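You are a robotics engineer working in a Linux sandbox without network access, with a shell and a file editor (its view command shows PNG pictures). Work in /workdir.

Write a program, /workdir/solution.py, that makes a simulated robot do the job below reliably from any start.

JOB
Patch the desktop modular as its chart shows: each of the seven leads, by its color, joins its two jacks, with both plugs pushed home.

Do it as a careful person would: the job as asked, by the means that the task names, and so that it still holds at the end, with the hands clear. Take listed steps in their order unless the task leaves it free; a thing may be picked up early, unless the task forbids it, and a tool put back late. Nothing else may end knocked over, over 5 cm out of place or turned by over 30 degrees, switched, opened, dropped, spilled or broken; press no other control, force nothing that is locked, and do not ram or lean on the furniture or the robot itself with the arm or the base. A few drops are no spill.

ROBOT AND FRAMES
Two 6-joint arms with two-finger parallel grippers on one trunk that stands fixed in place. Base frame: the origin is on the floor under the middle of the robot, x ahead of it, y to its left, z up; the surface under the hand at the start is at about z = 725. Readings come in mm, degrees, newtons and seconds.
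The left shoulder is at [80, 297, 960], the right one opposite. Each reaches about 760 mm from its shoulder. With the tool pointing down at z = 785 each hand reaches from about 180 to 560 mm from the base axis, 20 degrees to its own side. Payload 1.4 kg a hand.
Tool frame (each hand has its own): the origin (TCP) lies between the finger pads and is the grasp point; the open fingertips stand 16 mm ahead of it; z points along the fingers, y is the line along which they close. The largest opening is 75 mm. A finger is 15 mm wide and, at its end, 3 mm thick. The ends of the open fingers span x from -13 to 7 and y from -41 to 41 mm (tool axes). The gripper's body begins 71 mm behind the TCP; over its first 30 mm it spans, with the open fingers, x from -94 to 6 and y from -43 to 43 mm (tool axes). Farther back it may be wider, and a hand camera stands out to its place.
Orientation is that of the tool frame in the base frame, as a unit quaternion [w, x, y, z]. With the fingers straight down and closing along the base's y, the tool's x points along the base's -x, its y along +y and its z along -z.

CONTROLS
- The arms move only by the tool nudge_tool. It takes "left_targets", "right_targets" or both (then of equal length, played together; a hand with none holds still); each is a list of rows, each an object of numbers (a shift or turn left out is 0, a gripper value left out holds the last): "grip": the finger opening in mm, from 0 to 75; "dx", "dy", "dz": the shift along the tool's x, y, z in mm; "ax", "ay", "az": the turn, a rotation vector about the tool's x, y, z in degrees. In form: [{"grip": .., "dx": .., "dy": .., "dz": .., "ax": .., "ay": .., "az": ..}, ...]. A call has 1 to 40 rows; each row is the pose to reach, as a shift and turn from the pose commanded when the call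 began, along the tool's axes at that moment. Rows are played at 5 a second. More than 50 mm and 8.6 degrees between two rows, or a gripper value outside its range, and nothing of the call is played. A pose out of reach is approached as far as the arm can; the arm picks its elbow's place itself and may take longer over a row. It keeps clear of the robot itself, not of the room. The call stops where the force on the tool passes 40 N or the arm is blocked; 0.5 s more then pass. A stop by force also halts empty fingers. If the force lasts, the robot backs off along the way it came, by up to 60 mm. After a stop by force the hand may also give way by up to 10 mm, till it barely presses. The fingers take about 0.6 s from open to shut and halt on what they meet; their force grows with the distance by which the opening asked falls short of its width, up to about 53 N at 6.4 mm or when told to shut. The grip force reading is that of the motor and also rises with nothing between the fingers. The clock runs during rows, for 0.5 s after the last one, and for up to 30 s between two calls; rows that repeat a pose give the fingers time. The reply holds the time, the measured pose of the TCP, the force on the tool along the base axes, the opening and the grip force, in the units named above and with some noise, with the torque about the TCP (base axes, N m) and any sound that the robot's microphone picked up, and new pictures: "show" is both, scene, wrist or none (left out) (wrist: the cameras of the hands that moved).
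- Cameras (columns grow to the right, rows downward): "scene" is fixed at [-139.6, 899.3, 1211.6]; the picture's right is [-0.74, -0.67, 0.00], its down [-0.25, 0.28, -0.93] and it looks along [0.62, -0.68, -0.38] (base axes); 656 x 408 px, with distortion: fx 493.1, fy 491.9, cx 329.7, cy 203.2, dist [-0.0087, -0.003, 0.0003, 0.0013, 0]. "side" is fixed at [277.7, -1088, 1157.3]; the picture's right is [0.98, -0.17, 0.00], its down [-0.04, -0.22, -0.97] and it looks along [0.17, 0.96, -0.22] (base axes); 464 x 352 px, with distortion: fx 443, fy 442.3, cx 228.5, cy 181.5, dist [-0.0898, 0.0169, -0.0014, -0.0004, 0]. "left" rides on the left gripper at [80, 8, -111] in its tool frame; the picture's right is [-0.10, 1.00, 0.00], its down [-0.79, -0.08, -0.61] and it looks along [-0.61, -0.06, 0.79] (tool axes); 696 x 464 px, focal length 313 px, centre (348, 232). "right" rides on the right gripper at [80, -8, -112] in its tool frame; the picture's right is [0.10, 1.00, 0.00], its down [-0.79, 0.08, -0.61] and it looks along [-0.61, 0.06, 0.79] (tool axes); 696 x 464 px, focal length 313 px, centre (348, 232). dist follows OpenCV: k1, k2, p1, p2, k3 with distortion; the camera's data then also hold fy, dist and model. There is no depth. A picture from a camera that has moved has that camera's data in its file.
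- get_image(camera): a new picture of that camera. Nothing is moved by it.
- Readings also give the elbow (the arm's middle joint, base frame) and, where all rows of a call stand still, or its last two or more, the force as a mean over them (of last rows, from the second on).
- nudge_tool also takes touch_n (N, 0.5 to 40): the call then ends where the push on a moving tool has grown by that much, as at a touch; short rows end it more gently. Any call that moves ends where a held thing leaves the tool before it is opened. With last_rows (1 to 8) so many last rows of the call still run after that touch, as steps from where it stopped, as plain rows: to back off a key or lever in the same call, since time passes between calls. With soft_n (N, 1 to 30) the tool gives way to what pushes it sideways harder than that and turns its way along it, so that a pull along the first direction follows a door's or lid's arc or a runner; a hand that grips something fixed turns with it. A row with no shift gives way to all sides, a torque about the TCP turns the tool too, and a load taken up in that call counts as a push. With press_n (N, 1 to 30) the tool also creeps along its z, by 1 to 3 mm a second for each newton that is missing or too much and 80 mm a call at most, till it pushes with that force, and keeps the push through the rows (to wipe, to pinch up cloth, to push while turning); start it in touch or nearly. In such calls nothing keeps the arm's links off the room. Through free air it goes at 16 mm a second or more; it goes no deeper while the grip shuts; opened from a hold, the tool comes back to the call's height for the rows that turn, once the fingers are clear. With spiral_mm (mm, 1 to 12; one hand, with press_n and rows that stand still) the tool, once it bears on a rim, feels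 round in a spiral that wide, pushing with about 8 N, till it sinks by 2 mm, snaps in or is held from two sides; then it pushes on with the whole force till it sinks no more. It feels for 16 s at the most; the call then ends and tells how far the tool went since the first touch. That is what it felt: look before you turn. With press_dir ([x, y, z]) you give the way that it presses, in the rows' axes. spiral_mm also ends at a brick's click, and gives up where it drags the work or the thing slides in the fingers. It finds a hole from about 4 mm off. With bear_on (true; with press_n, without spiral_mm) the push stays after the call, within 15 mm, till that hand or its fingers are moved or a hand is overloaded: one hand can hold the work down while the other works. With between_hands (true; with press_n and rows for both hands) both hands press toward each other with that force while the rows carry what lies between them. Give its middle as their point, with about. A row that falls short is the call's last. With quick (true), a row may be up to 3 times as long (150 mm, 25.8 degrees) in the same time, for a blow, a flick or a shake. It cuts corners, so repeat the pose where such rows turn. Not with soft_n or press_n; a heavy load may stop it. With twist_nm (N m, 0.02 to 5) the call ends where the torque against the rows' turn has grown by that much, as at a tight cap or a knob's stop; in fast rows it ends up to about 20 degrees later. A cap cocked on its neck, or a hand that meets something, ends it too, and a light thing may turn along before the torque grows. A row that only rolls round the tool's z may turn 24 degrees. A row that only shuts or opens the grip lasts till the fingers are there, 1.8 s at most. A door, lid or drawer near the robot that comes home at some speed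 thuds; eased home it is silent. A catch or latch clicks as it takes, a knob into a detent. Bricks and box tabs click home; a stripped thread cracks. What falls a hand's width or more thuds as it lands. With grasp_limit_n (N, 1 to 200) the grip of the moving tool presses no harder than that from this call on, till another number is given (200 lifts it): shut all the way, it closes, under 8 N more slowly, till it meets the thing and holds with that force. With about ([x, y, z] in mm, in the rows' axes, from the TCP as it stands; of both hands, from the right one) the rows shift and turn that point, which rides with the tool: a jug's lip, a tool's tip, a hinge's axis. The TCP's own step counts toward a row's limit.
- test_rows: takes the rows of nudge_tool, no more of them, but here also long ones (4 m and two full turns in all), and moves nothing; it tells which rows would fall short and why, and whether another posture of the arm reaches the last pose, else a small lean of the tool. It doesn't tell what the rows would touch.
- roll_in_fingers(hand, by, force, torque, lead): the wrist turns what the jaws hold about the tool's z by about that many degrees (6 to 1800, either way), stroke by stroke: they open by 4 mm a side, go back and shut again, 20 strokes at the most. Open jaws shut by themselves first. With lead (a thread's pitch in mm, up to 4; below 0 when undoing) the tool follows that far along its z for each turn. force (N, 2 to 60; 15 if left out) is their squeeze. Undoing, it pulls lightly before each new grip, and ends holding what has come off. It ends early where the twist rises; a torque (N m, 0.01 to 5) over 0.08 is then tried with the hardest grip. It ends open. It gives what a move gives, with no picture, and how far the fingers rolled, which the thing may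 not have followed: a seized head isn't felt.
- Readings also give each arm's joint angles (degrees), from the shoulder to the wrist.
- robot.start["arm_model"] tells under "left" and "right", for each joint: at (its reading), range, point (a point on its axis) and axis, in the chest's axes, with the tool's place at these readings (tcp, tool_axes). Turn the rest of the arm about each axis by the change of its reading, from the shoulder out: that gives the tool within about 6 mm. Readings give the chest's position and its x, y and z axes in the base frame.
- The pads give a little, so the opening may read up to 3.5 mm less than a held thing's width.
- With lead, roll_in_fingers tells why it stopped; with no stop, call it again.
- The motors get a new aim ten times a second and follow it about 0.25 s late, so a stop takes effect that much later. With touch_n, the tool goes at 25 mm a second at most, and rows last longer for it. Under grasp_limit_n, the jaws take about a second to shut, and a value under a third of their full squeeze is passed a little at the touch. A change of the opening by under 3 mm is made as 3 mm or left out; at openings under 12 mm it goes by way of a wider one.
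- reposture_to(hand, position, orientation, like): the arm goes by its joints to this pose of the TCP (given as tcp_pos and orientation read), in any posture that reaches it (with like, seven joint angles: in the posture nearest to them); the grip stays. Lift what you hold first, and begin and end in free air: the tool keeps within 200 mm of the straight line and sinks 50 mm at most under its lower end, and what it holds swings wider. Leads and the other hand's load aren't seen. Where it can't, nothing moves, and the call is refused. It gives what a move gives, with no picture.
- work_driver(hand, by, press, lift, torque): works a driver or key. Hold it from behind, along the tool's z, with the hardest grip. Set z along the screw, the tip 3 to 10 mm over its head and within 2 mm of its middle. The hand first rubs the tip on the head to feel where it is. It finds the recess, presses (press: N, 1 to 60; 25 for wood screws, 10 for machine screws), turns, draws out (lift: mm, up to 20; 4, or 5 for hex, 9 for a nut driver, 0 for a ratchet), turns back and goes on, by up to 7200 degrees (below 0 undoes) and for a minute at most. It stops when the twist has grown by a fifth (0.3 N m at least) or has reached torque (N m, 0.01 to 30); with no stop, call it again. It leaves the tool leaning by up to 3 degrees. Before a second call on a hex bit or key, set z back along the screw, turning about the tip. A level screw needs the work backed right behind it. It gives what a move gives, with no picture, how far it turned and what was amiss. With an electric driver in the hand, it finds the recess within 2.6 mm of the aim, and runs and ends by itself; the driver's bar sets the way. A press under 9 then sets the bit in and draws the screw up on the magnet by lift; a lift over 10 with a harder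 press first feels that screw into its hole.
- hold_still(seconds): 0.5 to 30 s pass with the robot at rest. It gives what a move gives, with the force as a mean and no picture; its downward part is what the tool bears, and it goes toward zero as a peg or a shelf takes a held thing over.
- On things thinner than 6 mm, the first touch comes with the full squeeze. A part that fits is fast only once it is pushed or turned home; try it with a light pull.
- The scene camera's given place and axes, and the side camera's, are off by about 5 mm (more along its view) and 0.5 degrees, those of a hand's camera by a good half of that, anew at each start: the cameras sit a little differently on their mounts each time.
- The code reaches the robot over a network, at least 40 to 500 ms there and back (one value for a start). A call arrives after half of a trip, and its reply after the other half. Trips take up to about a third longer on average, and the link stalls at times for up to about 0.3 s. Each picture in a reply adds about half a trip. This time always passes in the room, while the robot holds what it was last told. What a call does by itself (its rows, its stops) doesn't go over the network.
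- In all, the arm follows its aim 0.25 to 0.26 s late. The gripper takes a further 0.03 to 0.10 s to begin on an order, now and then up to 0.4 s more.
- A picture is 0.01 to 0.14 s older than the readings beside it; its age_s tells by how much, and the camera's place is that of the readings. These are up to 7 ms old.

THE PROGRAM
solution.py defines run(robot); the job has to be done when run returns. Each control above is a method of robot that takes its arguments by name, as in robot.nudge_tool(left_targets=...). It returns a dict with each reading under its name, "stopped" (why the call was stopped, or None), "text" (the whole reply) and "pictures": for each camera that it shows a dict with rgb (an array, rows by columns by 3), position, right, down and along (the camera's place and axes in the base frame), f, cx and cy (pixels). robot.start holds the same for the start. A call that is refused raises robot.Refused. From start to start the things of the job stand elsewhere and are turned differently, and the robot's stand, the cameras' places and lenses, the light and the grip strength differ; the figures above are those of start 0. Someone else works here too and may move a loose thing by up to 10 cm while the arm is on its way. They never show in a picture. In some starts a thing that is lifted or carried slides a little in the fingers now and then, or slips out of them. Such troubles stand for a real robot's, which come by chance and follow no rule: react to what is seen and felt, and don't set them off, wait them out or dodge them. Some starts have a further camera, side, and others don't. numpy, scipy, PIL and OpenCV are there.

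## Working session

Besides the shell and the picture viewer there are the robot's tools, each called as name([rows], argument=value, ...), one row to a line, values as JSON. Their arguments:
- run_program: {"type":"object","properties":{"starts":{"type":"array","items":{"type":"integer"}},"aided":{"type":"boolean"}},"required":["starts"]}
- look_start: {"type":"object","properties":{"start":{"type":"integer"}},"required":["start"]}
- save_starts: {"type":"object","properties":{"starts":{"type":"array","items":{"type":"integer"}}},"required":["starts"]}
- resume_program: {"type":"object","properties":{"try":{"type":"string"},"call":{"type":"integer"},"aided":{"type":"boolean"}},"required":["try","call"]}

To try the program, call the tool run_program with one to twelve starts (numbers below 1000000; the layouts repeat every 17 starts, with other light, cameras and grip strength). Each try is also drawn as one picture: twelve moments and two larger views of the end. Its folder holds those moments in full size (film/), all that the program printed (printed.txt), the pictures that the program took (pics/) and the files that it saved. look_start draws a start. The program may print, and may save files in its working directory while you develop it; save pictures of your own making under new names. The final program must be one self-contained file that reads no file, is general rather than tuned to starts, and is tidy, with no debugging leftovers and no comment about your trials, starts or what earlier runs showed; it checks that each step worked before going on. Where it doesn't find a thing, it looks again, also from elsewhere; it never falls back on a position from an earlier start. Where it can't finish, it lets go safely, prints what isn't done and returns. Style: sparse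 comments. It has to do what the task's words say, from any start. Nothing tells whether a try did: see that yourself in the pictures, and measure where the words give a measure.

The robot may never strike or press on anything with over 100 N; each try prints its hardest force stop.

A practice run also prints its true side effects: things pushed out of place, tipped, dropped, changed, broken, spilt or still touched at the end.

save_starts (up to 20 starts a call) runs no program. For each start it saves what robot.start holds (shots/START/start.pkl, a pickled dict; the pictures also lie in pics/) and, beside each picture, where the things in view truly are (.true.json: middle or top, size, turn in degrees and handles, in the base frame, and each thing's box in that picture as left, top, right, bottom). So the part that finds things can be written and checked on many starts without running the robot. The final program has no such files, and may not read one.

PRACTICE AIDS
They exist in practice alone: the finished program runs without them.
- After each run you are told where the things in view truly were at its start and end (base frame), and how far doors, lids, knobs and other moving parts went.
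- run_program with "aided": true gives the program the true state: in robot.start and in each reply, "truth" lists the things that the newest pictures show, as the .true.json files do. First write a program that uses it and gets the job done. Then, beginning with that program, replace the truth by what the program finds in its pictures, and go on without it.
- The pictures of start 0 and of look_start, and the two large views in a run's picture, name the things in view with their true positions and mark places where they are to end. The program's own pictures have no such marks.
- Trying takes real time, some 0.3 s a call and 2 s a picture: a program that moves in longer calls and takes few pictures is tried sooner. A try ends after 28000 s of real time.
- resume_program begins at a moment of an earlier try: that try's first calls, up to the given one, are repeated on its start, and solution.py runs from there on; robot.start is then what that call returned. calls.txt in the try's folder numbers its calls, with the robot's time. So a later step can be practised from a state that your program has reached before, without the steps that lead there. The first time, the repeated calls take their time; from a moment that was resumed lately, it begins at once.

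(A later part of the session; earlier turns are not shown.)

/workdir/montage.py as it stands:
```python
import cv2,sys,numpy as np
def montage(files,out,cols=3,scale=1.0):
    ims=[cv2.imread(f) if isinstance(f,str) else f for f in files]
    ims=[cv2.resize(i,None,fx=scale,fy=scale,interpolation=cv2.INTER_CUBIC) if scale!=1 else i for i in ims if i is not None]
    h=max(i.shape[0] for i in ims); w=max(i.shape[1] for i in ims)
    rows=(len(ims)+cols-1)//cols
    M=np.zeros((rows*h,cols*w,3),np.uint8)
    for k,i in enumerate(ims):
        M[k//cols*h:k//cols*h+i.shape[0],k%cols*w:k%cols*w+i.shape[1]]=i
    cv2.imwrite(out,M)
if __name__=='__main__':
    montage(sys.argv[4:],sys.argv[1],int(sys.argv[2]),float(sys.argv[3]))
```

```bash
cd /workdir && cat src/40_patch.py
```

```text
GRIP_OPEN = 26.0
GRIP_TILT = 35 * DEG
STEEPEST_GRIP = 41 * DEG
HELD_AT = -20.0
LOWEST_FINGER_POINT = np.array([5.0, 0, 16])
# The tip's depth beyond the jack's first spring, and the most that the collar of a plug at home seems to stand off.
CAUGHT_DEPTH = 12.0
HOME_WITHIN = 1.8
# Roll, pitch and yaw (degrees) of the sway that keeps a plug from binding in its jack.
SWAY = np.array([[4, -2, 0], [-4, 0, 2], [4, 1.5, 0], [-4, 0, -2], [0, 0, 0]])

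# How a lying plug is taken: the fingers' tilt, how far behind the collar, and their turn against the plug.
Grip = namedtuple("Grip", "tilt back twist", defaults=(22.0, 0.0))


def grasp_pose(plug, grip):
    """The tool pose that takes a lying plug, with the fingertips just at the ground."""
    pitch = np.arcsin(plug.way[2])
    axes = tool_axes(plug.yaw + grip.twist, min(grip.tilt + max(pitch, pitch / 2), STEEPEST_GRIP))
    return Pose(axes, plug.at(-grip.back) - Z * 6.5 - axes @ LOWEST_FINGER_POINT)


def hand_points(opening):
    """Points all over the outer faces of the fingers and the gripper's body, in the tool's frame."""
    heights = np.arange(16, -101, -5.0)
    fronts = np.interp(heights, [-50, -38, -26, 16], [-95, -65, -47, -8])
    widths = np.minimum(opening / 2 + 3 + 0.29 * (16 - heights), 43)
    return np.array([(x, side * width, z) for z, front, width in zip(heights, fronts, widths)
                     for x in np.linspace(front, 5, 8) for side in (-1, 0, 1)])


def holds_plug(arm):
    return 9 < arm.width < 16


class Patcher(Bench):
    """Moves plugs from the table into jacks."""

    def clearance(self, pose, opening, jacks=()):
        """How far the hand stays from the case and from the plugs in these jacks."""
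        points = (self.panel.inv() @ pose)(hand_points(opening))
        room = np.max([-points[:, 0], np.abs(points[:, 1]) - FACE_HALF[0] - 10, points[:, 2] - FACE_HALF[1]], axis=0).min()
        for jack in jacks:
            off = points - JACKS[jack]
            off[:, 0] -= np.clip(off[:, 0], BARREL[0] + 5, 0)
            room = min(room, np.linalg.norm(off, axis=1).min() - BARREL[2])
        return room

    def roll_for(self, jack):
        """The lean that keeps the fingers off the plugs in the row above."""
        sides = [JACKS[other, 1] - JACKS[jack, 1] for other in self.seated if JACKS[other, 2] > JACKS[jack, 2]]
        return sum(np.sign(side) * (42 - abs(side)) * DEG for side in sides if abs(side) < PITCH)

    def grip_for(self, jack):
        """A leaning hand needs more tilt to pass under the case's edge."""
        return Grip(min(GRIP_TILT + 0.25 * abs(self.roll_for(jack)), STEEPEST_GRIP))

    def aimed(self, panel, jack, held, depth):
        """The tool pose that has the held plug's tip that deep in the jack."""
        side = unit(Y - held.way * held.way[1])
        axes = panel.R @ turn(X * self.roll_for(jack)) @ np.array([held.way, side, np.cross(held.way, side)])
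        return Pose(axes, panel(JACKS[jack] + X * depth) - axes @ held.at(PIN[1]))

    @staticmethod
    def tip(arm, panel, jack, held):
        """The held plug's tip, measured from the jack's mouth."""
        return panel.inv()(arm.pose(held.at(PIN[1]))) - JACKS[jack]

    def ease_at_jack(self, arm, jack):
        """The degrees to spare in the arm's joints for plugging that jack."""
        plug = Plug([0, 0, 0], X)
        held = plug.carried(grasp_pose(plug, self.grip_for(jack)).inv())
        poses = (self.aimed(self.panel, jack, held, 25), self.aimed(self.panel, jack, held, -25).shifted(Z * 80),
                 self.flat_grasp(self.panel, jack, -5, 0))
        return min(map(arm.slack, poses)) / DEG

    def ease_at_plug(self, arm, plug, grip):
        """The degrees to spare in the arm's joints, or the mm round the hand, for taking that plug."""
        grasp = grasp_pose(plug, grip)
        return min(arm.slack(grasp) / DEG, arm.slack(grasp.shifted(Z * 60)) / DEG,
                   *(self.clearance(grasp.shifted(Z * height), GRIP_OPEN, self.seated) for height in (0, 25, 50)))

    def hover(self, arm, colour, plug, grip):
        """Bring the open fingers over the plug, following it if it has moved; returns it as seen from there."""
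        for _ in range(4):
            self.use(arm).travel(grasp_pose(plug, grip).shifted(Z * 50), 850, rest=3, grip=GRIP_OPEN)
            view = arm.look()
            seen = min(self.plugs_in(view, colour, [plug]), key=plug.distance, default=None)
            if seen is None:
                break
            log(' hover', view.n, colour, self.panel.inv()(seen.point), 'yaw', round(seen.yaw / DEG, 1), 'pitch', round(seen.way[2] / DEG, 1), 'moved', seen.point - plug.point, 'ease', self.ease_at_plug(arm, seen, grip))  #D
            self.loose[colour] = distinct([seen] + self.loose[colour], 22)
            if self.ease_at_plug(arm, seen, grip) < -4:
                break
            if seen.distance(plug) < 20 and abs(wrap(seen.yaw - plug.yaw)) < 15 * DEG:
                return seen
            plug = seen
        raise Trouble(f"the {colour} plug is not where it was seen")

    def pick(self, arm, colour, plug, grip):
        """Grasp and lift the plug; returns its place in the tool's frame."""
        plug = self.hover(arm, colour, plug, grip)
        grasp = self.picked_at = grasp_pose(plug, grip)
        arm.move(grasp.shifted(Z * 16), step=12)
        arm.creep(grasp.shifted(Z * 11))
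        arm.settle(grasp.shifted(Z * 6), tolerance=1.5, tries=4)
        log('  above', arm.pose.error_to(grasp)[:3], arm.force)  #D
        for height in (3, 0, -0.5):
            arm.creep(grasp.shifted(Z * height))
            if arm.pose.t[2] < grasp.t[2] + 1:
                break
        log('  down', arm.pose.error_to(grasp)[:3], arm.force)  #D
        arm.set_grip(0)
        self.grasps += 1
        log('  closed', arm.width, arm.pose.error_to(grasp)[:3], arm.force)  #D
        if not 3 < arm.width < 16:
            raise Trouble(f"the fingers missed the {colour} plug")
        self.carrying, held = True, plug.carried(arm.pose.inv())
        arm.move(arm.pose.shifted(Z * 30), step=10, rest=0)
        return Plug(held.point * [1, 0, 1], held.way * [1, 0, 1])

    @staticmethod
    def see_held(arm, colour, held, view):
        """The plug's place in the fingers, in the tool's frame. It is sought more widely where it has slid."""
        def fit(slide, pitch):
            way = turn(Y * pitch * DEG) @ held.way
            guess = Plug(held.at(HELD_AT + slide) - HELD_AT * way, way)

            def prior(plug):
                return np.r_[(plug.at(HELD_AT) - guess.at(HELD_AT)) / [1.5, 0.3, 1.5], (plug.way - way) / [2, 0.4, 2] / DEG]

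            plug, found = fit_plug(view, guess, colour, prior, contours=("front", "rear", "tip"))
            return found["front"] + 2 * found["rear"] + 0.5 * found["tip"] - abs(slide) / 30 - abs(pitch) / 40, plug, found

        if not holds_plug(arm):
            raise Trouble(f"the {colour} plug has slipped in the fingers")
        view = view.from_pose(arm.mount)
        score, seen, found = fit(0, 0)
        if score < 1.6 or seen.distance(held) > 3:
            log('  search', score, seen.distance(held))  #D
            score, seen, found = max((fit(*start) for start in product(range(-9, 10, 3), range(-12, 13, 6))), key=lambda result: result[0])
        log('  held', view.n, arm.width, 'pred', held.at(HELD_AT), held.at(30), 'seen', seen.at(HELD_AT), seen.at(30), Q(found))  #D
        return Plug(seen.point * [1, 0, 1], seen.way * [1, 0, 1])

    def local_panel(self, view):
        """The panel's pose as the arm's readings have it near the view's place."""
        camera = self.sight_panel(view)
        log('  local', bool(camera), camera and (view.pose @ camera.inv())(camera.t * [0, 1, 0]) - self.panel(camera.t * [0, 1, 0]))  #D
        return view.pose @ camera.inv() if camera else self.panel

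    def check(self, arm, colour, held):
        """The panel's pose and the held plug, seen afresh."""
        view = arm.look()
        return self.local_panel(view), self.see_held(arm, colour, held, view)

    def approach(self, arm, panel, jack, held, depths):
        """Creep toward the jack, pausing where the tip strays from its axis."""
        for depth in depths:
            for _ in range(3):
                arm.creep(self.aimed(panel, jack, held, depth))
                log('   creep', depth, self.tip(arm, panel, jack, held), arm.force)  #D
                if depth >= 0 or np.linalg.norm(self.tip(arm, panel, jack, held)[1:]) < 1.5 - 0.3 * depth:
                    break

    def insert(self, arm, colour, held, jack):
        """Carry the held plug to the jack and push it in far enough to stay there."""
        panel, start = self.panel, arm.pose
        above = self.aimed(panel, jack, held, -35)
        above = above.shifted(Z * (860 - above.t[2]))
        onward = start.moved(start.error_to(above) * 0.2)
        arm.move(onward.shifted(Z * (860 - onward.t[2])), above, self.aimed(panel, jack, held, -26), step=20, rest=2)
        panel, held = self.check(arm, colour, held)
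        for miss in ((0, 0), (0, 0), (0, 0), (2, 0), (-2, 0), (0, 2.5), (0, -2.5)):
            if self.clearance(self.aimed(self.panel, jack, held, CAUGHT_DEPTH + 2), 13) < -2:
                raise Trouble(f"the {colour} plug has turned in the fingers")
            self.approach(arm, panel, jack, held, (-22, -18, -14, -10.5, -7.5))
            before = self.tip(arm, panel, jack, held)  #D
            panel, held = self.check(arm, colour, held)
            log('  NEAR', before, self.tip(arm, panel, jack, held))  #D
            if self.enter(arm, panel.shifted(panel.R @ np.r_[0, miss] + 1.0 * Z), jack, held):
                for _ in range(3):
                    self.push_in(arm, panel, jack, held, 15, CAUGHT_DEPTH + 2)
                    before = self.tip(arm, panel, jack, held)  #D
                    panel, held = self.check(arm, colour, held)
                    log('  CAUGHT', before, self.tip(arm, panel, jack, held), (panel.R.T @ arm.pose.R @ held.way)[1:] / DEG)  #D
                    depth, *off = self.tip(arm, panel, jack, held)
                    if np.linalg.norm(off) > 3.5 or depth < 3:
                        break
                    if depth > CAUGHT_DEPTH:
                        return
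            else:  #D
                log('  RIM', self.tip(arm, panel, jack, held), self.tip(arm, self.check(arm, colour, held)[0], jack, held))  #D
            arm.move(self.aimed(panel, jack, held, -26), step=6)
        raise Trouble(f"the {colour} plug did not go into its jack")

    def enter(self, arm, panel, jack, held):
        """Bring the tip gently into the jack, sliding it over the mouth if it lands beside; tells whether it went in."""
        def tip():
            return self.tip(arm, panel, jack, held)

        def press(force, sideways=np.zeros(3), drag=0.0):
            way = panel.R @ sideways if sideways.any() else panel.R[:, 0]
            arm.push([arm.pose.shifted(panel.R @ sideways)], way, arm.pose(held.at(PIN[1])), panel.R @ (force * X + drag * sideways))
            log('   press', force, drag, tip(), arm.force)  #D

        self.approach(arm, panel, jack, held, (-5, -2.5, 0))
        press(3)
        rim, drag = min(tip()[0], 0.5), 0.5
        way = Z if tip()[2] < 1 else -Z
        for _ in range(6):
            before = tip()
            if before[0] > rim + 2 or before @ way > 2.5:
                break
            press(3, way, drag)
            drag += (tip() - before) @ way < 0.5
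        for force in (3, 5, 6):
            if tip()[0] < 5 and np.linalg.norm(tip()[1:]) < 6:
                press(force)
        log('  ENTER', tip()[0] > 4, tip())  #D
        if tip()[0] > 4:
            return True
        arm.relax()
        return False

    def push_in(self, arm, panel, jack, held, most, enough=np.inf):
        """Push the held plug on with growing force, swaying it where it sticks, until it is deep enough or snaps home."""
        ahead, mouth, snaps, force, stuck = panel.R[:, 0], panel(JACKS[jack]), arm.snaps, 5.0, False
        for _ in range(30):
            depth = self.tip(arm, panel, jack, held)[0]
            goal = self.aimed(panel, jack, held, depth + 3 - 0.15 * force).shifted(-mouth)
            # The arm bends under the push and would let the tip sag.
            sways = [panel.R @ (sway - Y * 0.08 * force) * DEG for sway in (SWAY if stuck else SWAY[-1:])]
            went = arm.push([Pose(turn(sway), mouth) @ goal for sway in sways], ahead, mouth, force * (ahead - 0.05 * Z))
            log('   home', force, stuck, self.tip(arm, panel, jack, held), arm.force, panel.R.T @ goal.error_to(arm.pose)[3:] / DEG)  #D
            reached = self.tip(arm, panel, jack, held)[0]
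            stuck = reached < depth + 1.2
            force += 2.5 * stuck
            if not went or arm.snaps > snaps or reached - 0.2 * force > enough or force > most:
                break
        arm.relax()
        log('  HOME', arm.snaps > snaps, jack, force, self.tip(arm, panel, jack, held), arm.force)  #D
        if arm.snaps > snaps:
            self.snapped.add(jack)

    def let_go(self, arm, opening=GRIP_OPEN):
        self.carrying = False
        arm.set_grip(opening)

    def release(self, arm, jack):
        self.let_go(arm, GRIP_OPEN - 4)
        pose, ahead = arm.pose, self.panel.R[:, 0]
        up = self.panel.R @ turn(X * self.roll_for(jack))[:, 2]
        arm.move(pose.shifted(20 * up - 14 * ahead), pose.shifted(70 * up - 35 * ahead), step=12, rest=0)

    def flat_grasp(self, panel, jack, gap, flatter):
        """A grasp of a plug that stands in its jack, with the fingers lying flat enough for a firm push."""
        roll, tilt = self.roll_for(jack), (58 if JACKS[jack, 2] > 0 else 50) + flatter
        return panel @ Pose(tool_axes(0, tilt * DEG, roll), JACKS[jack] + turn(X * roll) @ [-gap - 26, 0, 6])

    def push_home(self, arm, panel, jack, gap, attempt):
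        """Grasp the plug anew and push it home."""
        grasp = self.flat_grasp(panel, jack, gap, 2 * attempt)
        up, ahead = panel.R @ turn(X * self.roll_for(jack))[:, 2], panel.R[:, 0]
        arm.move(grasp.shifted(70 * up - 30 * ahead), grasp.shifted(16 * up - 4 * ahead), step=14, grip=GRIP_OPEN)
        arm.settle(grasp)
        arm.set_grip(0)
        self.grasps += 1
        log('  regrasp', arm.width, arm.pose.error_to(grasp)[:3], arm.force)  #D
        if holds_plug(arm):
            self.push_in(arm, panel, jack, Plug(JACKS[jack] - X * gap, X).carried(arm.pose.inv() @ panel), 25)
        self.release(arm, jack)

    def gap(self, view, panel, jack):
        """How far the collar of that jack's plug stands from the panel, or None if it is not made out."""
        view = view.from_pose(panel.inv() @ view.pose)
        fits = [fit_plug(view, Plug(JACKS[jack] - X * gap, X), self.seated[jack],
                         lambda plug: np.r_[(plug.point[0] + gap) / 10, (plug.at(10) - JACKS[jack])[1:] / 0.7, plug.way[1:] / 0.03])
                for gap in (0, 6, 12, 18, 24)]
        plug, found = max(fits, key=lambda fit: sum(fit[1][part] for part in ("barrel", "front", "rear", "cone")))
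        log(' GAP', view.n, self.seated[jack], jack, plug.point - JACKS[jack], Q(found), self.is_empty(view, jack))  #D
        return -plug.point[0] if found["barrel"] > 0.5 and found["front"] + found["rear"] + found["cone"] > 1.6 else None

    @staticmethod
    def is_empty(view, jack):
        return any(np.linalg.norm(dark_spots(view)[:, :2] - view.project(JACKS[jack]), axis=1) < 2.5)

    def inspect(self, arm, jack):
        """The gap of that jack's plug, or None if no view shows it, and the panel's pose there."""
        panel, empty = self.panel, 0
        for back, aside, height, yaw, tilt in ((65, 0, 870, 0, 22), (75, 45, 875, -15, 30), (75, -45, 875, 15, 30), (80, 0, 870, 0, 32)):
            goal = self.facing(back, JACKS[jack, 1] + aside, height, yaw, tilt)
            if arm.slack(goal) < 0:
                continue
            self.use(arm).travel(goal, 860, rest=3, grip=60)
            view = arm.look()
            panel = self.local_panel(view)
            gap = self.gap(view, panel, jack)
            if gap is not None:
                return gap, panel
            empty += self.is_empty(view.from_pose(panel.inv() @ view.pose), jack)
        if empty:
            self.snapped.discard(jack)
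            raise Trouble(f"the {self.seated.pop(jack)} plug has come out of its jack")
        return None, panel

    def secure(self, arm, jack):
        """Push that jack's plug home, until it has been heard and is seen to be."""
        for attempt in range(5):
            gap, panel = self.inspect(arm, jack)
            if gap is not None and gap > 2 * HOME_WITHIN:
                self.snapped.discard(jack)
            flush = gap is not None and gap < HOME_WITHIN
            if jack in self.snapped and (flush or gap is None) or flush and attempt > 2:
                self.home.add(jack)
                return
            if attempt < 4:
                self.push_home(arm, panel, jack, 12 if gap is None else gap, attempt)
        raise Trouble(f"a {self.seated[jack]} plug does not go home")

    def lay_down(self, arm, pose):
        """Lower the fingers from above that pose until they meet the ground, and let go."""
        arm.travel(pose.shifted(Z * 24), 840)
        for height in range(20, -5, -4):
            arm.creep(pose.shifted(Z * height))
            log('   lay', height, arm.pose.error_to(pose)[:3], arm.force)  #D
            if arm.pose.t[2] > pose.t[2] + height + 4.5:
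                break
        arm.relax()
        self.let_go(arm)
        arm.move(arm.pose.shifted(Z * 60), step=15)

    def free_place(self, colour, plug, giver, grip, taker):
        """A clear spot near the plug, within its cord's reach, that suits both arms; as the plug would lie there."""
        anchors = [self.panel(JACKS[jack]) for jack in self.seated if self.seated[jack] == colour]
        middle = np.clip(plug.point[1], -60, 60) if giver is not taker else plug.point[1]
        views = [self.look_down(np.array([self.panel.t[0] - back, middle, 0])) for back in (110, 190)]
        footprint = np.array([(x, y, 0) for x in np.arange(-60, 41, 2.5) for y in np.arange(-30, 31, 2.5)])
        options = []
        for back, aside, view in product(range(70, 230, 10), range(-200, 201, 20), filter(None, views)):
            place = Plug([self.panel.t[0] - back, middle + aside, self.table + 7], X)
            pixels = view.project(place.point + footprint)
            if view.sees(pixels).all() and self.panel.inv()(place.point)[0] < -80:
                colours = sample(view.smooth, pixels)
                shades = colours / (colours.sum(1, keepdims=True) + 30)
                clutter = np.percentile(np.linalg.norm(shades - np.median(shades, axis=0), axis=1), 98)
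                strain = sum(max(np.linalg.norm(place.point - anchor) - 230, 0) for anchor in anchors)
                options.append((clutter * 20 + place.distance(plug) / 300 + strain / 20, place))
        for cost, place in sorted(options, key=lambda option: option[0]):
            turned = [Plug(place.point, heading(yaw * DEG)) for yaw in (-40, 0, 40)]
            if self.ease_at_plug(giver, place, grip) > 0 and all(self.ease_at_plug(taker, other, Grip(GRIP_TILT)) > 5 for other in turned):
                log(' place', place.point, self.panel.inv()(place.point), cost)  #D
                return place
        raise Trouble("there is no free spot that both arms reach")

    def relay(self, colour, plug, taker):
        """Lay the plug where the taker can grasp it well."""
        def merit(way):
            arm, grip = way
            awkward = abs(grip.tilt - GRIP_TILT) / (10 * DEG) + (grip.back - 22) / 3 + abs(grip.twist) / (8 * DEG)
            return min(self.ease_at_plug(arm, plug, grip), 10) - awkward + 0.5 * (arm is taker)

        grips = [Grip(tilt * DEG, back, twist * DEG) for tilt, back, twist in product((10, 22, 35, 41), (22, 33), (-15, 0, 15))]
        arm, grip = max(product(self.arms, grips), key=merit)
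        log(' relay', arm.side, grip.tilt / DEG, grip.back, grip.twist / DEG, self.ease_at_plug(arm, plug, grip))  #D
        if self.ease_at_plug(arm, plug, grip) < -4:
            raise Trouble(f"no arm reaches the {colour} plug")
        place = self.free_place(colour, plug, arm, grip, taker)
        self.pick(arm, colour, plug, grip)
        self.lay_down(arm, grasp_pose(place, grip._replace(twist=0)))
        self.loose[colour] = [place] + [other for other in self.loose[colour] if other.distance(plug) > 22]

    def patch(self, colour, jacks):
        """Put one loose plug of that colour into one of these jacks, or bring it nearer to that."""
        plugs = self.find_plugs(colour)
        plugs.sort(key=lambda plug: abs(self.panel.inv()(plug.point)[1] - JACKS[jacks, 1].mean()))
        plug = plugs[self.setbacks[colour] // 2 % len(plugs)]
        spans = {jack: max(np.linalg.norm(self.panel(JACKS[jack])[:2] - other.point[:2]) for other in plugs) for jack in jacks}
        jack = max(jacks, key=lambda jack: spans[jack] if spans[jack] < 290 else -spans[jack])
        ways = {(arm, grip): min(self.ease_at_jack(arm, jack), self.ease_at_plug(arm, plug, grip) - 2 * index, 20)
                for arm in self.arms for index, grip in enumerate((self.grip_for(jack), Grip(STEEPEST_GRIP)))}
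        arm, grip = way = max(ways, key=lambda way: ways[way] + 5 * (way[0] is self.active and ways[way] > 0))
        log('PATCH', round(max(a.reply.get('clock', 0) for a in self.arms)), colour, jack, arm.side, self.panel.inv()(plug.point), round(plug.yaw / DEG), [round(r) for r in ways.values()], 'roll', round(self.roll_for(jack) / DEG))  #D
        if ways[way] <= 0:
            self.relay(colour, plug, self.arm_for(jack))
            return
        self.insert(arm, colour, self.pick(arm, colour, plug, grip), jack)
        self.loose[colour] = [other for other in plugs if other is not plug] or [plug]
        self.seated[jack] = colour
        self.release(arm, jack)
        self.secure(arm, jack)

    def arm_for(self, jack):
        return max(self.arms, key=lambda arm: min(self.ease_at_jack(arm, jack), 15) + 3 * (arm is self.active))

    def recover(self):
        """Lay a held plug back where it was taken, and raise the open hand."""
        arm = self.active
        try:
            arm.relax()
            if self.carrying and arm.width > 3:
                arm.move(arm.pose.shifted(-30 * self.panel.R[:, 0]), step=10)
                self.lay_down(arm, self.picked_at)
        except Trouble as trouble:
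            print(trouble)
        self.let_go(arm)
        arm.play(arm.route([arm.pose.shifted(Z * max(10, 860 - arm.pose.t[2]) - 20 * self.panel.R[:, 0])], 15)[1:])

    def next_lead(self):
        """The colour to do next and its jacks that are not done, or None.

        A plug in the upper row is in the way of the jack below it, so that one comes first."""
        jacks = {}
        for jack, colour in self.chart.items():
            if jack not in self.home and self.setbacks[colour] < 8:
                jacks.setdefault(colour, []).append(jack)

        def empty(jack):
            return jack in self.chart and jack not in self.seated

        def urgency(colour):
            hinders = any(empty(jack) and empty(jack + 9) and self.chart[jack + 9] != colour for jack in jacks[colour])
            frees = any(empty(jack) and empty(jack - 9) for jack in jacks[colour])
            places = [abs(self.panel.inv()(plug.point)[1]) for plug in self.loose[colour]]
            return self.setbacks[colour] // 4, hinders, colour not in self.seated.values(), not frees, min(places, default=500)

        return min(jacks.items(), key=lambda item: urgency(item[0]), default=None)

    def review(self):
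        """Look over all plugs once more; those that do not seem home are no longer counted as such."""
        gaps = {jack: [] for jack in self.home}
        for across in (-140, -50, 50, 140):
            goal = self.facing(75, across, 880, 0, 26)
            arm = self.use(max(self.arms, key=lambda arm: min(arm.slack(goal), 5 * DEG) + DEG * (arm is self.active)))
            arm.travel(goal, rest=3, grip=75)
            view = arm.look()
            panel = self.local_panel(view)
            for jack in gaps:
                gap = self.gap(view, panel, jack) if abs(JACKS[jack, 1] - across) < 100 else None
                gaps[jack] += [] if gap is None else [gap]
        log('REVIEW', {jack: np.round(seen, 1).tolist() for jack, seen in gaps.items()})  #D
        self.home = {jack for jack, seen in gaps.items() if seen and np.median(seen) < HOME_WITHIN}

    def work(self):
        self.chart = self.prepare()
        reviewed = None
        for _ in range(100):
            colour, jacks = self.next_lead() or (None, [])
            seated = [jack for jack in jacks if jack in self.seated]
            try:
                if seated:
                    self.secure(self.arm_for(seated[0]), seated[0])
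                elif jacks:
                    self.patch(colour, jacks)
                elif reviewed != self.grasps:
                    reviewed = self.grasps
                    self.review()
                else:
                    return
            except Trouble as trouble:
                log('TROUBLE', trouble)  #D
                self.setbacks[colour] += 1
                self.recover()
```

```bash
cd /workdir && cat sm.py && python3 sm.py 015 | cut -c1-220 | head -100; tail -20 runs/015_start111/log.txt | cut -c1-250
```

```text
import sys,re,glob
# compact per-plug summary of a run's logs; -a shows the uneventful plugs too
ALL='-a' in sys.argv
def vec(s): return [float(x) for x in s.split()]
def out(line):
    plain=re.fullmatch(r'.*: h\d+ w12\.\d( x)? in p c[\d.]+ g1?\d\.\d R S\d+ g-?[01]\.\d',line)
    if line and (ALL or not plain): print(line[:700])
    return bool(plain)
for f in sorted(glob.glob(f'/workdir/runs/{sys.argv[1]}*/log.txt')):
    print('==',f.split('/')[-2]); line=''; rev=False; n=0
    L=open(f).read().split('\n')
    for i,l in enumerate(L):
        w=l.split()
        if not w: continue
        if l.startswith('PATCH'):
            n+=out(line)
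            m=re.search(r'\[ *(\S+) +(\S+) +(\S+?) *\] (\S+) \[(.*)\] roll (\S+)',l)
            line=f'{w[1]} {w[2]} j{w[3]} {w[4][0]} ({float(m[1]):.0f},{float(m[2]):.0f},{float(m[3]):.0f} {m[4]}°)'+(f' r{m[6]}' if m[6]!='0' else '')+':'
        elif l.startswith(' hover'): line+=f' h{w[1]}'
        elif l.startswith('  closed'): line+=f' w{w[1]}'
        elif l.startswith('  search'): line+=' srch'
        elif l.startswith('  ENTER'): line+=' in' if w[1]=='True' else ' x'
        elif l.startswith('  CAUGHT'): line+=' c%.0f'%vec(re.findall(r'\[(.*?)\]',l)[1])[0]
        elif l.startswith('  HOME'): line+=' S'+w[3][:-2] if w[1]=='True' else ' p'
        elif l.startswith('  regrasp'): line+=' R' if 9<float(w[1])<16 else f' R!{w[1]}'
        elif l.startswith(' GAP'):
            j=i
            while j<len(L) and L[j].startswith((' GAP','  local','   short')): j+=1
            if j<len(L) and L[j].startswith('REVIEW') and sum(x.startswith('  local') for x in L[i:j])<4: continue
            g=-float(re.search(r'\[ *(\S+)',l)[1]); q={x[0]:float(x[1:]) for x in w[-7:-1]}
            line+=f' g{g:.1f}' if q['b']>.5 and q['f']+q['r']+q['c']>1.6 else f' g?{w[1]}'
        elif l.startswith('  local') and w[1]=='False': line+=' NOPANEL'
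        elif l.startswith(' place'): line+=' RELAY'
        elif l.startswith('   short'): line+=' short%.0f'%float(w[2])
        elif l.startswith('TROUBLE') or l.startswith('GAVE'): line+=' !! '+l.strip()[8:70]
        elif l.startswith('   !!') and 'stopped' in l: line+=' STOP('+('force' if 'force on' in l else 'blocked' if 'blocked' in l else 'left' if 'left the tool' in l else l[l.index('stopped'):][:90])+')'
        elif l.startswith('   !!') and 'snap' not in l: line+=' '+l[l.rindex('['):].strip()
        elif l.startswith('REVIEW'):
            n+=out(line); d=eval(l[7:]); line='REVIEW '+str({k:v for k,v in d.items() if not v or max(v)>1.5})+f' of {len(d)}'
        elif l.startswith(('Trace','  File')) or 'Error' in l: print(l.strip()[:150])
    n+=out(line); print(n,'plain')
== 015_start101
245 red j0 l (-132,390,-39 1°): h35 w12.5 in p c17 g13.2 R p g5.2 R S10 g0.7
1161 yellow j1 l (-99,-314,-38 -77°): h119 w12.5 in p c17 g13.2 R STOP(force) p g8.8 R S10 g0.2
REVIEW {2: [1.3, 1.6]} of 14
12 plain
== 015_start108
88 orange j14 l (-97,145,-33 -2°): h18 w12.5 srch in p srch c18 g12.0 R S12 g0.8
304 red j0 l (-70,365,-35 -3°): h32 w12.5 x x in p c18 g12.6 R S12 g1.7
440 red j11 l (-63,404,-35 39°): h43 w12.5 x srch x x x srch in p c17 g15.4 R S17 g0.8
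650 green j12 l (-86,219,-39 -3°): h58 w12.2 x x in p c18 g13.5 R S12 g1.4
788 green j2 l (-78,257,-38 51°): h69 w12.5 x x x in p c18 g12.8 R S20 g0.5
972 blue j3 l (-77,292,-39 -3°): h82 w12.5 x x x x x x in p c17 g13.5 R S17 g0.5
1224 blue j15 l (-74,331,-35 64°): h101 w12.2 srch srch x srch in p c19 g13.2 R S12 g0.5
1615 white j6 l (-123,-273,-36 -1°): h128 w12.5 in p srch c19 g11.8 R S10 g0.8
1724 white j17 r (-128,-314,-35 -55°): h135 w12.5 NOPANEL in p c16 g13.6 R S12 g0.5
REVIEW {0: [1.8]} of 14
5 plain
== 015_start111
398 red j11 l (-112,446,-36 53°): h44 w12.2 in p c15 g13.0 R p g10.5 R S17 g0.7
738 blue j3 l (-102,330,-39 0°): h68 w12.5 srch in p c18 g13.2 R S10 g0.5
922 purple j5 r (-84,-193,-39 1°): h82 w12.2 srch srch in p c18 g12.5 R S12 g-0.2
1092 white j6 r (-81,-268,-37 1°): h96 w12.2 srch srch in p srch c15 g15.4 R S10 g0.3
1180 white j17 r (-76,-307,-39 -51°): h103 w12.5 NOPANEL in p NOPANEL c18 g11.6 R S12 g0.1
1273 yellow j13 r (-75,-342,-39 1°) r-12: RELAY h112 w12.2
1311 yellow j13 l (-172,15,-47 37°) r-12: !! the yellow plug is not where it was seen
Traceback (most recent call last):
File "solution.py", line 1472, in run
File "solution.py", line 1423, in work
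File "solution.py", line 1344, in patch
File "solution.py", line 963, in find_plugs
File "solution.py", line 951, in look_for
File "solution.py", line 925, in look_down
File "solution.py", line 700, in travel
File "solution.py", line 694, in move
File "solution.py", line 1462, in play
File "solution.py", line 669, in play
1325 yellow j13 l (-173,14,-45 37°) r-12: !! the yellow plug is not where it was seen
7 plain
== 015_start112
178 orange j14 l (-88,231,-38 -2°): h29 w12.5 x x in p c19 g13.0 R S12 g0.7
298 red j0 l (-101,416,-38 -2°): h40 w12.3 in p c10 p c15 g13.8 R S25 g1.0
412 red j11 l (-102,458,-32 53°): h48 w12.3 srch in p c16 g14.5 R S22 g0.8
509 green j12 l (-89,268,-42 0°): h55 w12.3 srch in p c19 g13.0 R S10 g0.7
584 green j2 l (-96,307,-34 57°): h62 w12.5 in p c8 p c14 g13.5 R p g10.1 R S12 g0.7
732 blue j3 l (-96,343,-39 0°): h71 w12.3 in p c17 g14.3 R STOP(force) p g11.5 R S17 g1.7
863 blue j15 l (-105,377,-33 70°): h79 w12.5 srch in p c18 g13.6 R S10 g0.6
1026 purple j16 l (-69,-191,-32 -30°): h93 w12.5 srch srch in p srch c18 g13.2 R S12 g0.7
1188 white j17 r (-67,-264,-43 -45°): h107 h108 h109 h110 !! the white plug is not where it was seen
1236 white j17 r (-92,-244,-42 134°): RELAY h114 h115 w12.5 ['heard: thud']
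1281 white j17 l (-127,-279,-43 -64°): !! the white plug is not where it was seen
1300 white j17 l (-129,-281,-28 -64°): h119 STOP(force) w12.5 srch srch x srch in p srch c28 srch in p c21 srch in p c22 in p c21 in p srch c19 srch in p c24 !! the white plug did not go into its jack
1481 white j17 l (-129,-282,-26 -64°): h136 w12.5 srch srch x srch srch x srch srch x srch srch in p srch c10 srch in p srch c19 srch in p srch c20 srch in p c20 !! the white plug did not go into its jack
1793 yellow j1 l (-71,-336,-39 -62°): h161 w12.5 srch in p c13 g?165 g?166 g?167 g?168 !! the yellow plug has come out of its jack
1875 yellow j1 l (-43,138,-44 24°): h171 w12.5 srch x x x x x x x !! the yellow plug did not go into its jack
2064 yellow j1 l (-35,150,-45 21°): h188 w12.5 srch srch in p c15 g23.4 R p g?193 g?194 g?195 g?196 !! the yellow plug has come out of its jack
2160 yellow j1 l (-38,154,-44 30°): h198 w12.3 srch srch x srch srch in p srch c11 p srch c17 srch x srch srch x srch srch x srch srch x srch srch x srch !! the yellow plug did not go into its jack
2450 white j17 l (-101,-268,-30 -55°): h223 w12.5 srch srch x x in p c18 g12.3 R S12 g2.3 R p g0.9
REVIEW {3: [1.7, 2.0]} of 14 g1.9 R STOP(force) p g1.3
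REVIEW {} of 14
5 plain
== 015_start114
151 orange j9 l (-67,203,-38 53°): h26 w12.5 in p c16 g12.5 R p g7.2 R S12 g0.9
498 green j2 l (-66,275,-37 52°): h55 w12.5 in p c17 g12.6 R STOP(force) p g9.6 R S12 g0.3
840 purple j16 l (-91,-248,-38 -46°): h84 w12.5 srch x srch srch in p c18 g12.2 R S10 g0.9
947 white j6 r (-98,-278,-35 5°): h93 w12.5 srch srch in p srch c15 srch x srch in p srch c35 srch in p srch c24 in p srch c19 in p srch c21 in p srch c25 !! the white plug did not go into its jack
1147 white j6 r (-83,-291,-38 -31°): h118 STOP(force) w12.2 srch srch x srch srch x srch srch in p srch c7 p srch c15 g?127 g10.8 R S10 g?129
1393 yellow j13 l (-97,-354,-38 4°) r-12: h138 w12.2 in p c17 g14.1 R STOP(force) p g12.5 R S10 g0.6
1509 yellow j1 l (-114,-320,-42 -71°): h146 w12.5 x in p c17 g13.1 R STOP(force) p g9.8 R S10 g2.0 R STOP(force) p g0.3
REVIEW {3: [1.2, 1.9]} of 14
8 plain
== 015_start115
89 orange j14 l (-59,187,-35 -2°): h19 w12.2 in p c17 g12.8 R S12 g1.9 R p g0.9
222 orange j9 l (-58,230,-32 62°): h27 w12.6 in p c15 g14.5 R p g12.7 R p g9.9 R S15 g1.0
398 red j0 l (-38,410,-33 -2°): h36 w12.2 in p c17 g13.4 R STOP(force) p g10.1 R S12 g0.7
917 blue j15 l (-48,369,-30 69°): h74 w12.2 srch !! the blue plug has turned in the fingers
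972 blue j15 l (-44,362,-35 79°): h77 w12.6 x x x in p c17 g12.3 R S17 g0.6
1146 purple j5 l (-106,-165,-37 0°): h90 w12.2 srch srch x srch srch x srch x srch srch in p srch c15 g12.4 R S15 g0.4
1398 white j6 r (-107,-239,-37 0°): h110 w12.2 srch srch in p srch c15 srch x srch srch x srch srch x srch srch x srch srch x srch srch x srch !! the white plug did not go into its jack
1612 white j6 r (-91,-242,-37 -25°): h127 w12.6 srch srch in p srch c18 g?131 g12.8 R S10 g?133 g0.5
1781 yellow j13 l (-116,-313,-36 0°) r-12: h143 w12.2 srch srch in p srch c20 g14.0 R S20 g0.9
1894 yellow j1 l (-124,-321,-36 -71°): h150 w11.9 in p c17 g12.2 R STOP(force) p g10.3 R S15 g1.3
REVIEW {} of 14
6 plain
== 015_start116
353 red j11 l (-83,448,-36 48°): h41 w12.6 in p c15 g14.5 R STOP(force) p g11.2 R STOP(force) S25 g1.0
566 green j2 l (-88,299,-37 56°): h56 w12.2 in p c7 p c8 p c10 in p c16 g13.4 R STOP(force) p g11.9 R STOP(force) p g10.3 R S15 g1.2
873 blue j15 l (-92,370,-34 69°): h76 w12.6 srch in p srch c16 g13.2 R S12 g0.3
1039 purple j16 l (-74,-196,-43 -31°): h90 w12.2 srch srch x srch srch x srch srch x srch srch x srch srch x srch srch x srch srch x srch !! the purple plug did not go into its jack
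1266 purple j16 l (-65,-199,-47 -40°): h107 w12.6 srch srch in p srch c18 g14.0 R S12 g0.6
1364 white j6 r (-81,-232,-35 -3°): h114 w12.2 srch srch in p srch c16 g13.0 R S10 g0.7
1442 white j17 r (-76,-274,-38 -45°): h121 w12.6 NOPANEL x in p c17 g12.2 R S7 g1.1
1536 yellow j13 l (-81,-307,-35 -3°) r-12: h130 w12.2 srch srch in p srch c11 p c13 g?135 g?136 g?137 g?138 R p g?139 g?140 g?141 g?142 R p g?143 g?144 g?145 g?146 !! the yellow plug has come out of its jack
1741 yellow j13 l (-35,-7,-48 10°) r-12: h149 w12.6 srch srch in p c18 g13.9 R STOP(force) p g11.7 R S10 g1.0
1870 yellow j1 l (-86,-325,-37 -69°): h157 w12.6 in p c16 g13.9 R p g10.2 R S12 g1.7
REVIEW {1: [1.7]} of 14
6 plain
== 015_start117
770 purple j5 l (-54,-169,-43 2°): h79 h80 w12.2 in p c17 g13.3 R S10 g0.7
    self.use(arm).travel(goal, rest=3, grip=GRIP_OPEN)
    ~~~~~~~~~~~~~~~~~~~~^^^^^^^^^^^^^^^^^^^^^^^^^^^^^^
  File "solution.py", line 700, in travel
    self.move(*stops, goal, step=35, **options)
    ~~~~~~~~~^^^^^^^^^^^^^^^^^^^^^^^^^^^^^^^^^^
  File "solution.py", line 694, in move
    if not self.play(list(aims) + [aims[-1]] * rest, grip):
           ~~~~~~~~~^^^^^^^^^^^^^^^^^^^^^^^^^^^^^^^^^^^^^^
  File "solution.py", line 1462, in play
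    r=_play(self,aims,grip,**k)
  File "solution.py", line 669, in play
    self.note(self.robot.nudge_tool(**{self.side + "_targets": targets}, **options))
              ~~~~~~~~~~~~~~~~~~~~~^^^^^^^^^^^^^^^^^^^^^^^^^^^^^^^^^^^^^^^^^^^^^^^^
           ~~~~~~~~~~~~^^
Refused: row 7 steps farther than a row can; nothing moved
```

```bash
cd /workdir && cat t14.py lib.py sv.py; grep -n "held\|search\|closed\|PATCH\|NEAR\|CAUGHT" runs/015_start116/log.txt | sed -n '/purple 16/,$p' | head -40 | cut -c1-230
```

```text
from lib import *
import re
def vec(l): return [np.array(x.split(),float) for x in re.findall(r'\[([-0-9. e+]+)\]',l)]
ims=[]
for spec in sys.argv[1:]:
    run,n=spec.split(':'); n=int(n)
    l=[l for l in open(f'runs/{run}/log.txt') if l.startswith(f'  held {n} ')][0]; w=vec(l)
    v=loadview(run,n); T=Pose(*v.d['tool']); way=unit(w[3]-w[2]); p=Plug(w[2]+20*way,way).carried(T)
    c=np.round(v.project(p.at(-5))).astype(int); off=c-[50,62]; k=4
    im=cv2.resize(bgr(v)[off[1]:off[1]+130,off[0]:off[0]+100],None,fx=k,fy=k,interpolation=cv2.INTER_CUBIC)
    draw(im,v,p,(0,255,255),k,off); cv2.putText(im,spec,(4,14),0,.5,(0,255,0)); ims.append(im)
while len(ims)%4: ims.append(ims[0]*0)
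cv2.imwrite('v/a.png',np.vstack([np.hstack(ims[i:i+4]) for i in range(0,len(ims),4)]))
import glob,pickle,time,sys,json
for f in sorted(glob.glob('/workdir/src/*.py')): exec(compile(open(f).read(),f,'exec'))
np.set_printoptions(precision=2,suppress=True,linewidth=200)
from montage import montage
def mkview(d):
    v=View(dict(rgb=d['rgb'],f=d['f'],cx=348,cy=232,right=X,down=Y,along=Z,position=[0,0,0]),np.array(d.get('gains',[1.,1,1]))/d.get('gains',[1.])[0]); v.pose=Pose(*d['pose']); v.d=d
    return v
def loadview(run,n): return mkview(pickle.load(open(f'/workdir/runs/{run}/view{n:03d}.pkl','rb')))
def bgr(v): return np.clip(v.rgb[...,::-1],0,255).astype(np.uint8).copy()
def draw(im,v,p,col=(0,255,255),k=1,off=(0,0)):
    pts=v.project(p.outline(v.pose.t)[0])
    for q in pts: cv2.circle(im,tuple(np.round(((q-off+.5)*k-.5)*16).astype(int)),8,col,-1,cv2.LINE_AA,4)
def log(*a): print(*a)
# sv.py cols scale [x0 y0 w h] run:n ...  -> v/a.png
from lib import *
a=sys.argv[1:]; cols,k=int(a[0]),float(a[1]); a=a[2:]; box=None
if ':' not in a[0]: box=list(map(int,a[:4])); a=a[4:]
ims=[]
for spec in a:
    run,ns=spec.split(':')
    for n in ns.split(','):
        im=bgr(loadview(run.replace('_','_start'),int(n)))
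        if box: im=im[box[1]:box[1]+box[3],box[0]:box[0]+box[2]]
        im=cv2.resize(im,None,fx=k,fy=k,interpolation=cv2.INTER_CUBIC); cv2.putText(im,f'{run}:{n}',(4,14),0,.5,(0,255,0)); ims.append(im)
while len(ims)%cols: ims.append(ims[0]*0)
cv2.imwrite('v/a.png',np.vstack([np.hstack(ims[i:i+cols]) for i in range(0,len(ims),cols)]))
638:PATCH 1039 purple 16 left [ -74.14 -195.71  -43.3 ] -31 [20, 20, 20, 20] roll 0
645:  closed 12.2 [1.1  0.39 3.04] [-1.2 -0.1  4.4]
647:  search 0.8492063492063492 1.151463757542632
648:  held 91 12.2 pred [-2.43  0.    9.61] [-42.47   0.    39.55] seen [-3.    0.04  9.28] [-38.88   0.04  44.1 ] f0.7 r0.0 t1.0
656:  search 1.2777777777777777 0.1464333953028279
657:  held 92 12.2 pred [-3.    0.    9.28] [-38.88   0.    44.1 ] seen [-3.12 -0.04  9.13] [-38.6   -0.07  44.37] f0.8 r0.0 t1.0
658:  NEAR [-6.16 -0.42  1.16] [-6.02 -0.1   0.87]
668:  search 1.2777777777777777 0.09330073072850999
669:  held 93 12.2 pred [-3.12  0.    9.13] [-38.6   -0.    44.37] seen [-3.06 -0.04  9.11] [-38.38  -0.06  44.5 ] f0.8 r0.0 t1.0
678:  search 1.2777777777777777 0.10945205286295742
679:  held 94 12.2 pred [-3.12  0.    9.13] [-38.6   -0.    44.37] seen [-3.06 -0.06  9.08] [-38.36  -0.09  44.49] f0.8 r0.0 t1.0
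680:  NEAR [-7.46  0.35 -2.08] [-5.03  3.04 -2.83]
697:  search 1.5065359477124183 0.8607095135215143
698:  held 95 12.2 pred [-3.06  0.    9.08] [-38.36  -0.    44.49] seen [-3.71 -0.01  8.57] [-39.21  -0.01  43.77] f0.9 r0.1 t1.0
706:  search 1.284313725490196 0.8000343991412869
707:  held 96 12.2 pred [-3.06  0.    9.08] [-38.36  -0.    44.49] seen [-5.59 -0.11 10.71] [-40.81  -0.11  46.19] f0.9 r0.1 t1.0
708:  NEAR [-6.57  2.06  0.85] [-4.58  0.02  1.98]
726:  search 1.5065359477124183 0.3027469853977089
727:  held 97 12.2 pred [-5.59  0.   10.71] [-40.81  -0.    46.19] seen [-5.66 -0.11 10.44] [-40.89  -0.13  45.92] f0.9 r0.1 t1.0
735:  search 1.5065359477124183 0.3044023988283459
736:  held 98 12.2 pred [-5.59  0.   10.71] [-40.81  -0.    46.19] seen [-5.64 -0.12 10.43] [-40.83  -0.12  45.95] f0.9 r0.1 t1.0
737:  NEAR [-3.36  0.    0.85] [-2.89  0.1   1.09]
753:  search 1.5065359477124183 0.181301648494435
754:  held 99 12.6 pred [-5.64  0.   10.43] [-40.83  -0.    45.95] seen [-5.66 -0.06 10.29] [-41.07  -0.08  45.59] f0.9 r0.1 t1.0
764:  search 1.3888888888888888 0.23532941418452782
765:  held 100 12.6 pred [-5.64  0.   10.43] [-40.83  -0.    45.95] seen [-3.83 -0.02  8.03] [-39.36  -0.04  43.21] f0.9 r0.1 t1.0
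766:  NEAR [-8.93 -0.04 -3.98] [-9.49  2.08 -3.31]
786:  search 1.5065359477124183 0.12703997254554544
787:  held 101 12.6 pred [-3.83  0.    8.03] [-39.36  -0.    43.21] seen [-3.91 -0.01  7.94] [-39.45  -0.01  43.11] f0.9 r0.1 t1.0
795:  search 1.5065359477124183 0.15521405971594124
796:  held 102 12.6 pred [-3.83  0.    8.03] [-39.36  -0.    43.21] seen [-3.94 -0.01  7.91] [-39.37  -0.    43.19] f0.9 r0.1 t1.0
797:  NEAR [-7.96  0.94 -2.59] [-8.59 -0.61 -1.88]
813:  search 1.5065359477124183 0.08008444054293268
814:  held 103 12.6 pred [-3.94 -0.    7.91] [-39.37   0.    43.19] seen [-3.97 -0.02  7.84] [-39.45  -0.02  43.07] f0.9 r0.1 t1.0
822:  search 1.5065359477124183 0.13189156921468487
823:  held 104 12.6 pred [-3.94 -0.    7.91] [-39.37   0.    43.19] seen [-3.97 -0.04  7.78] [-39.37  -0.04  43.09] f0.9 r0.1 t1.0
824:  NEAR [-5.67  0.27  1.49] [-5.88  0.05  1.45]
840:  search 1.5065359477124183 0.0624859197878311
841:  held 105 12.6 pred [-3.97 -0.    7.78] [-39.37   0.    43.09] seen [-3.93 -0.04  7.75] [-39.43  -0.04  42.96] f0.9 r0.1 t1.0
854:PATCH 1266 purple 16 left [ -65.06 -199.47  -46.97] -40 [20, 20, 20, 20] roll 0
```

```bash
cd /workdir && python3 t14.py 015_start116:91 015_start116:92 015_start116:96 015_start116:102 015_start116:108 015_start116:115 015_start116:131 015_start116:132 015_start115:111 015_start115:113 015_start114:94 015_start112:162
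```

```text
(no output)
```

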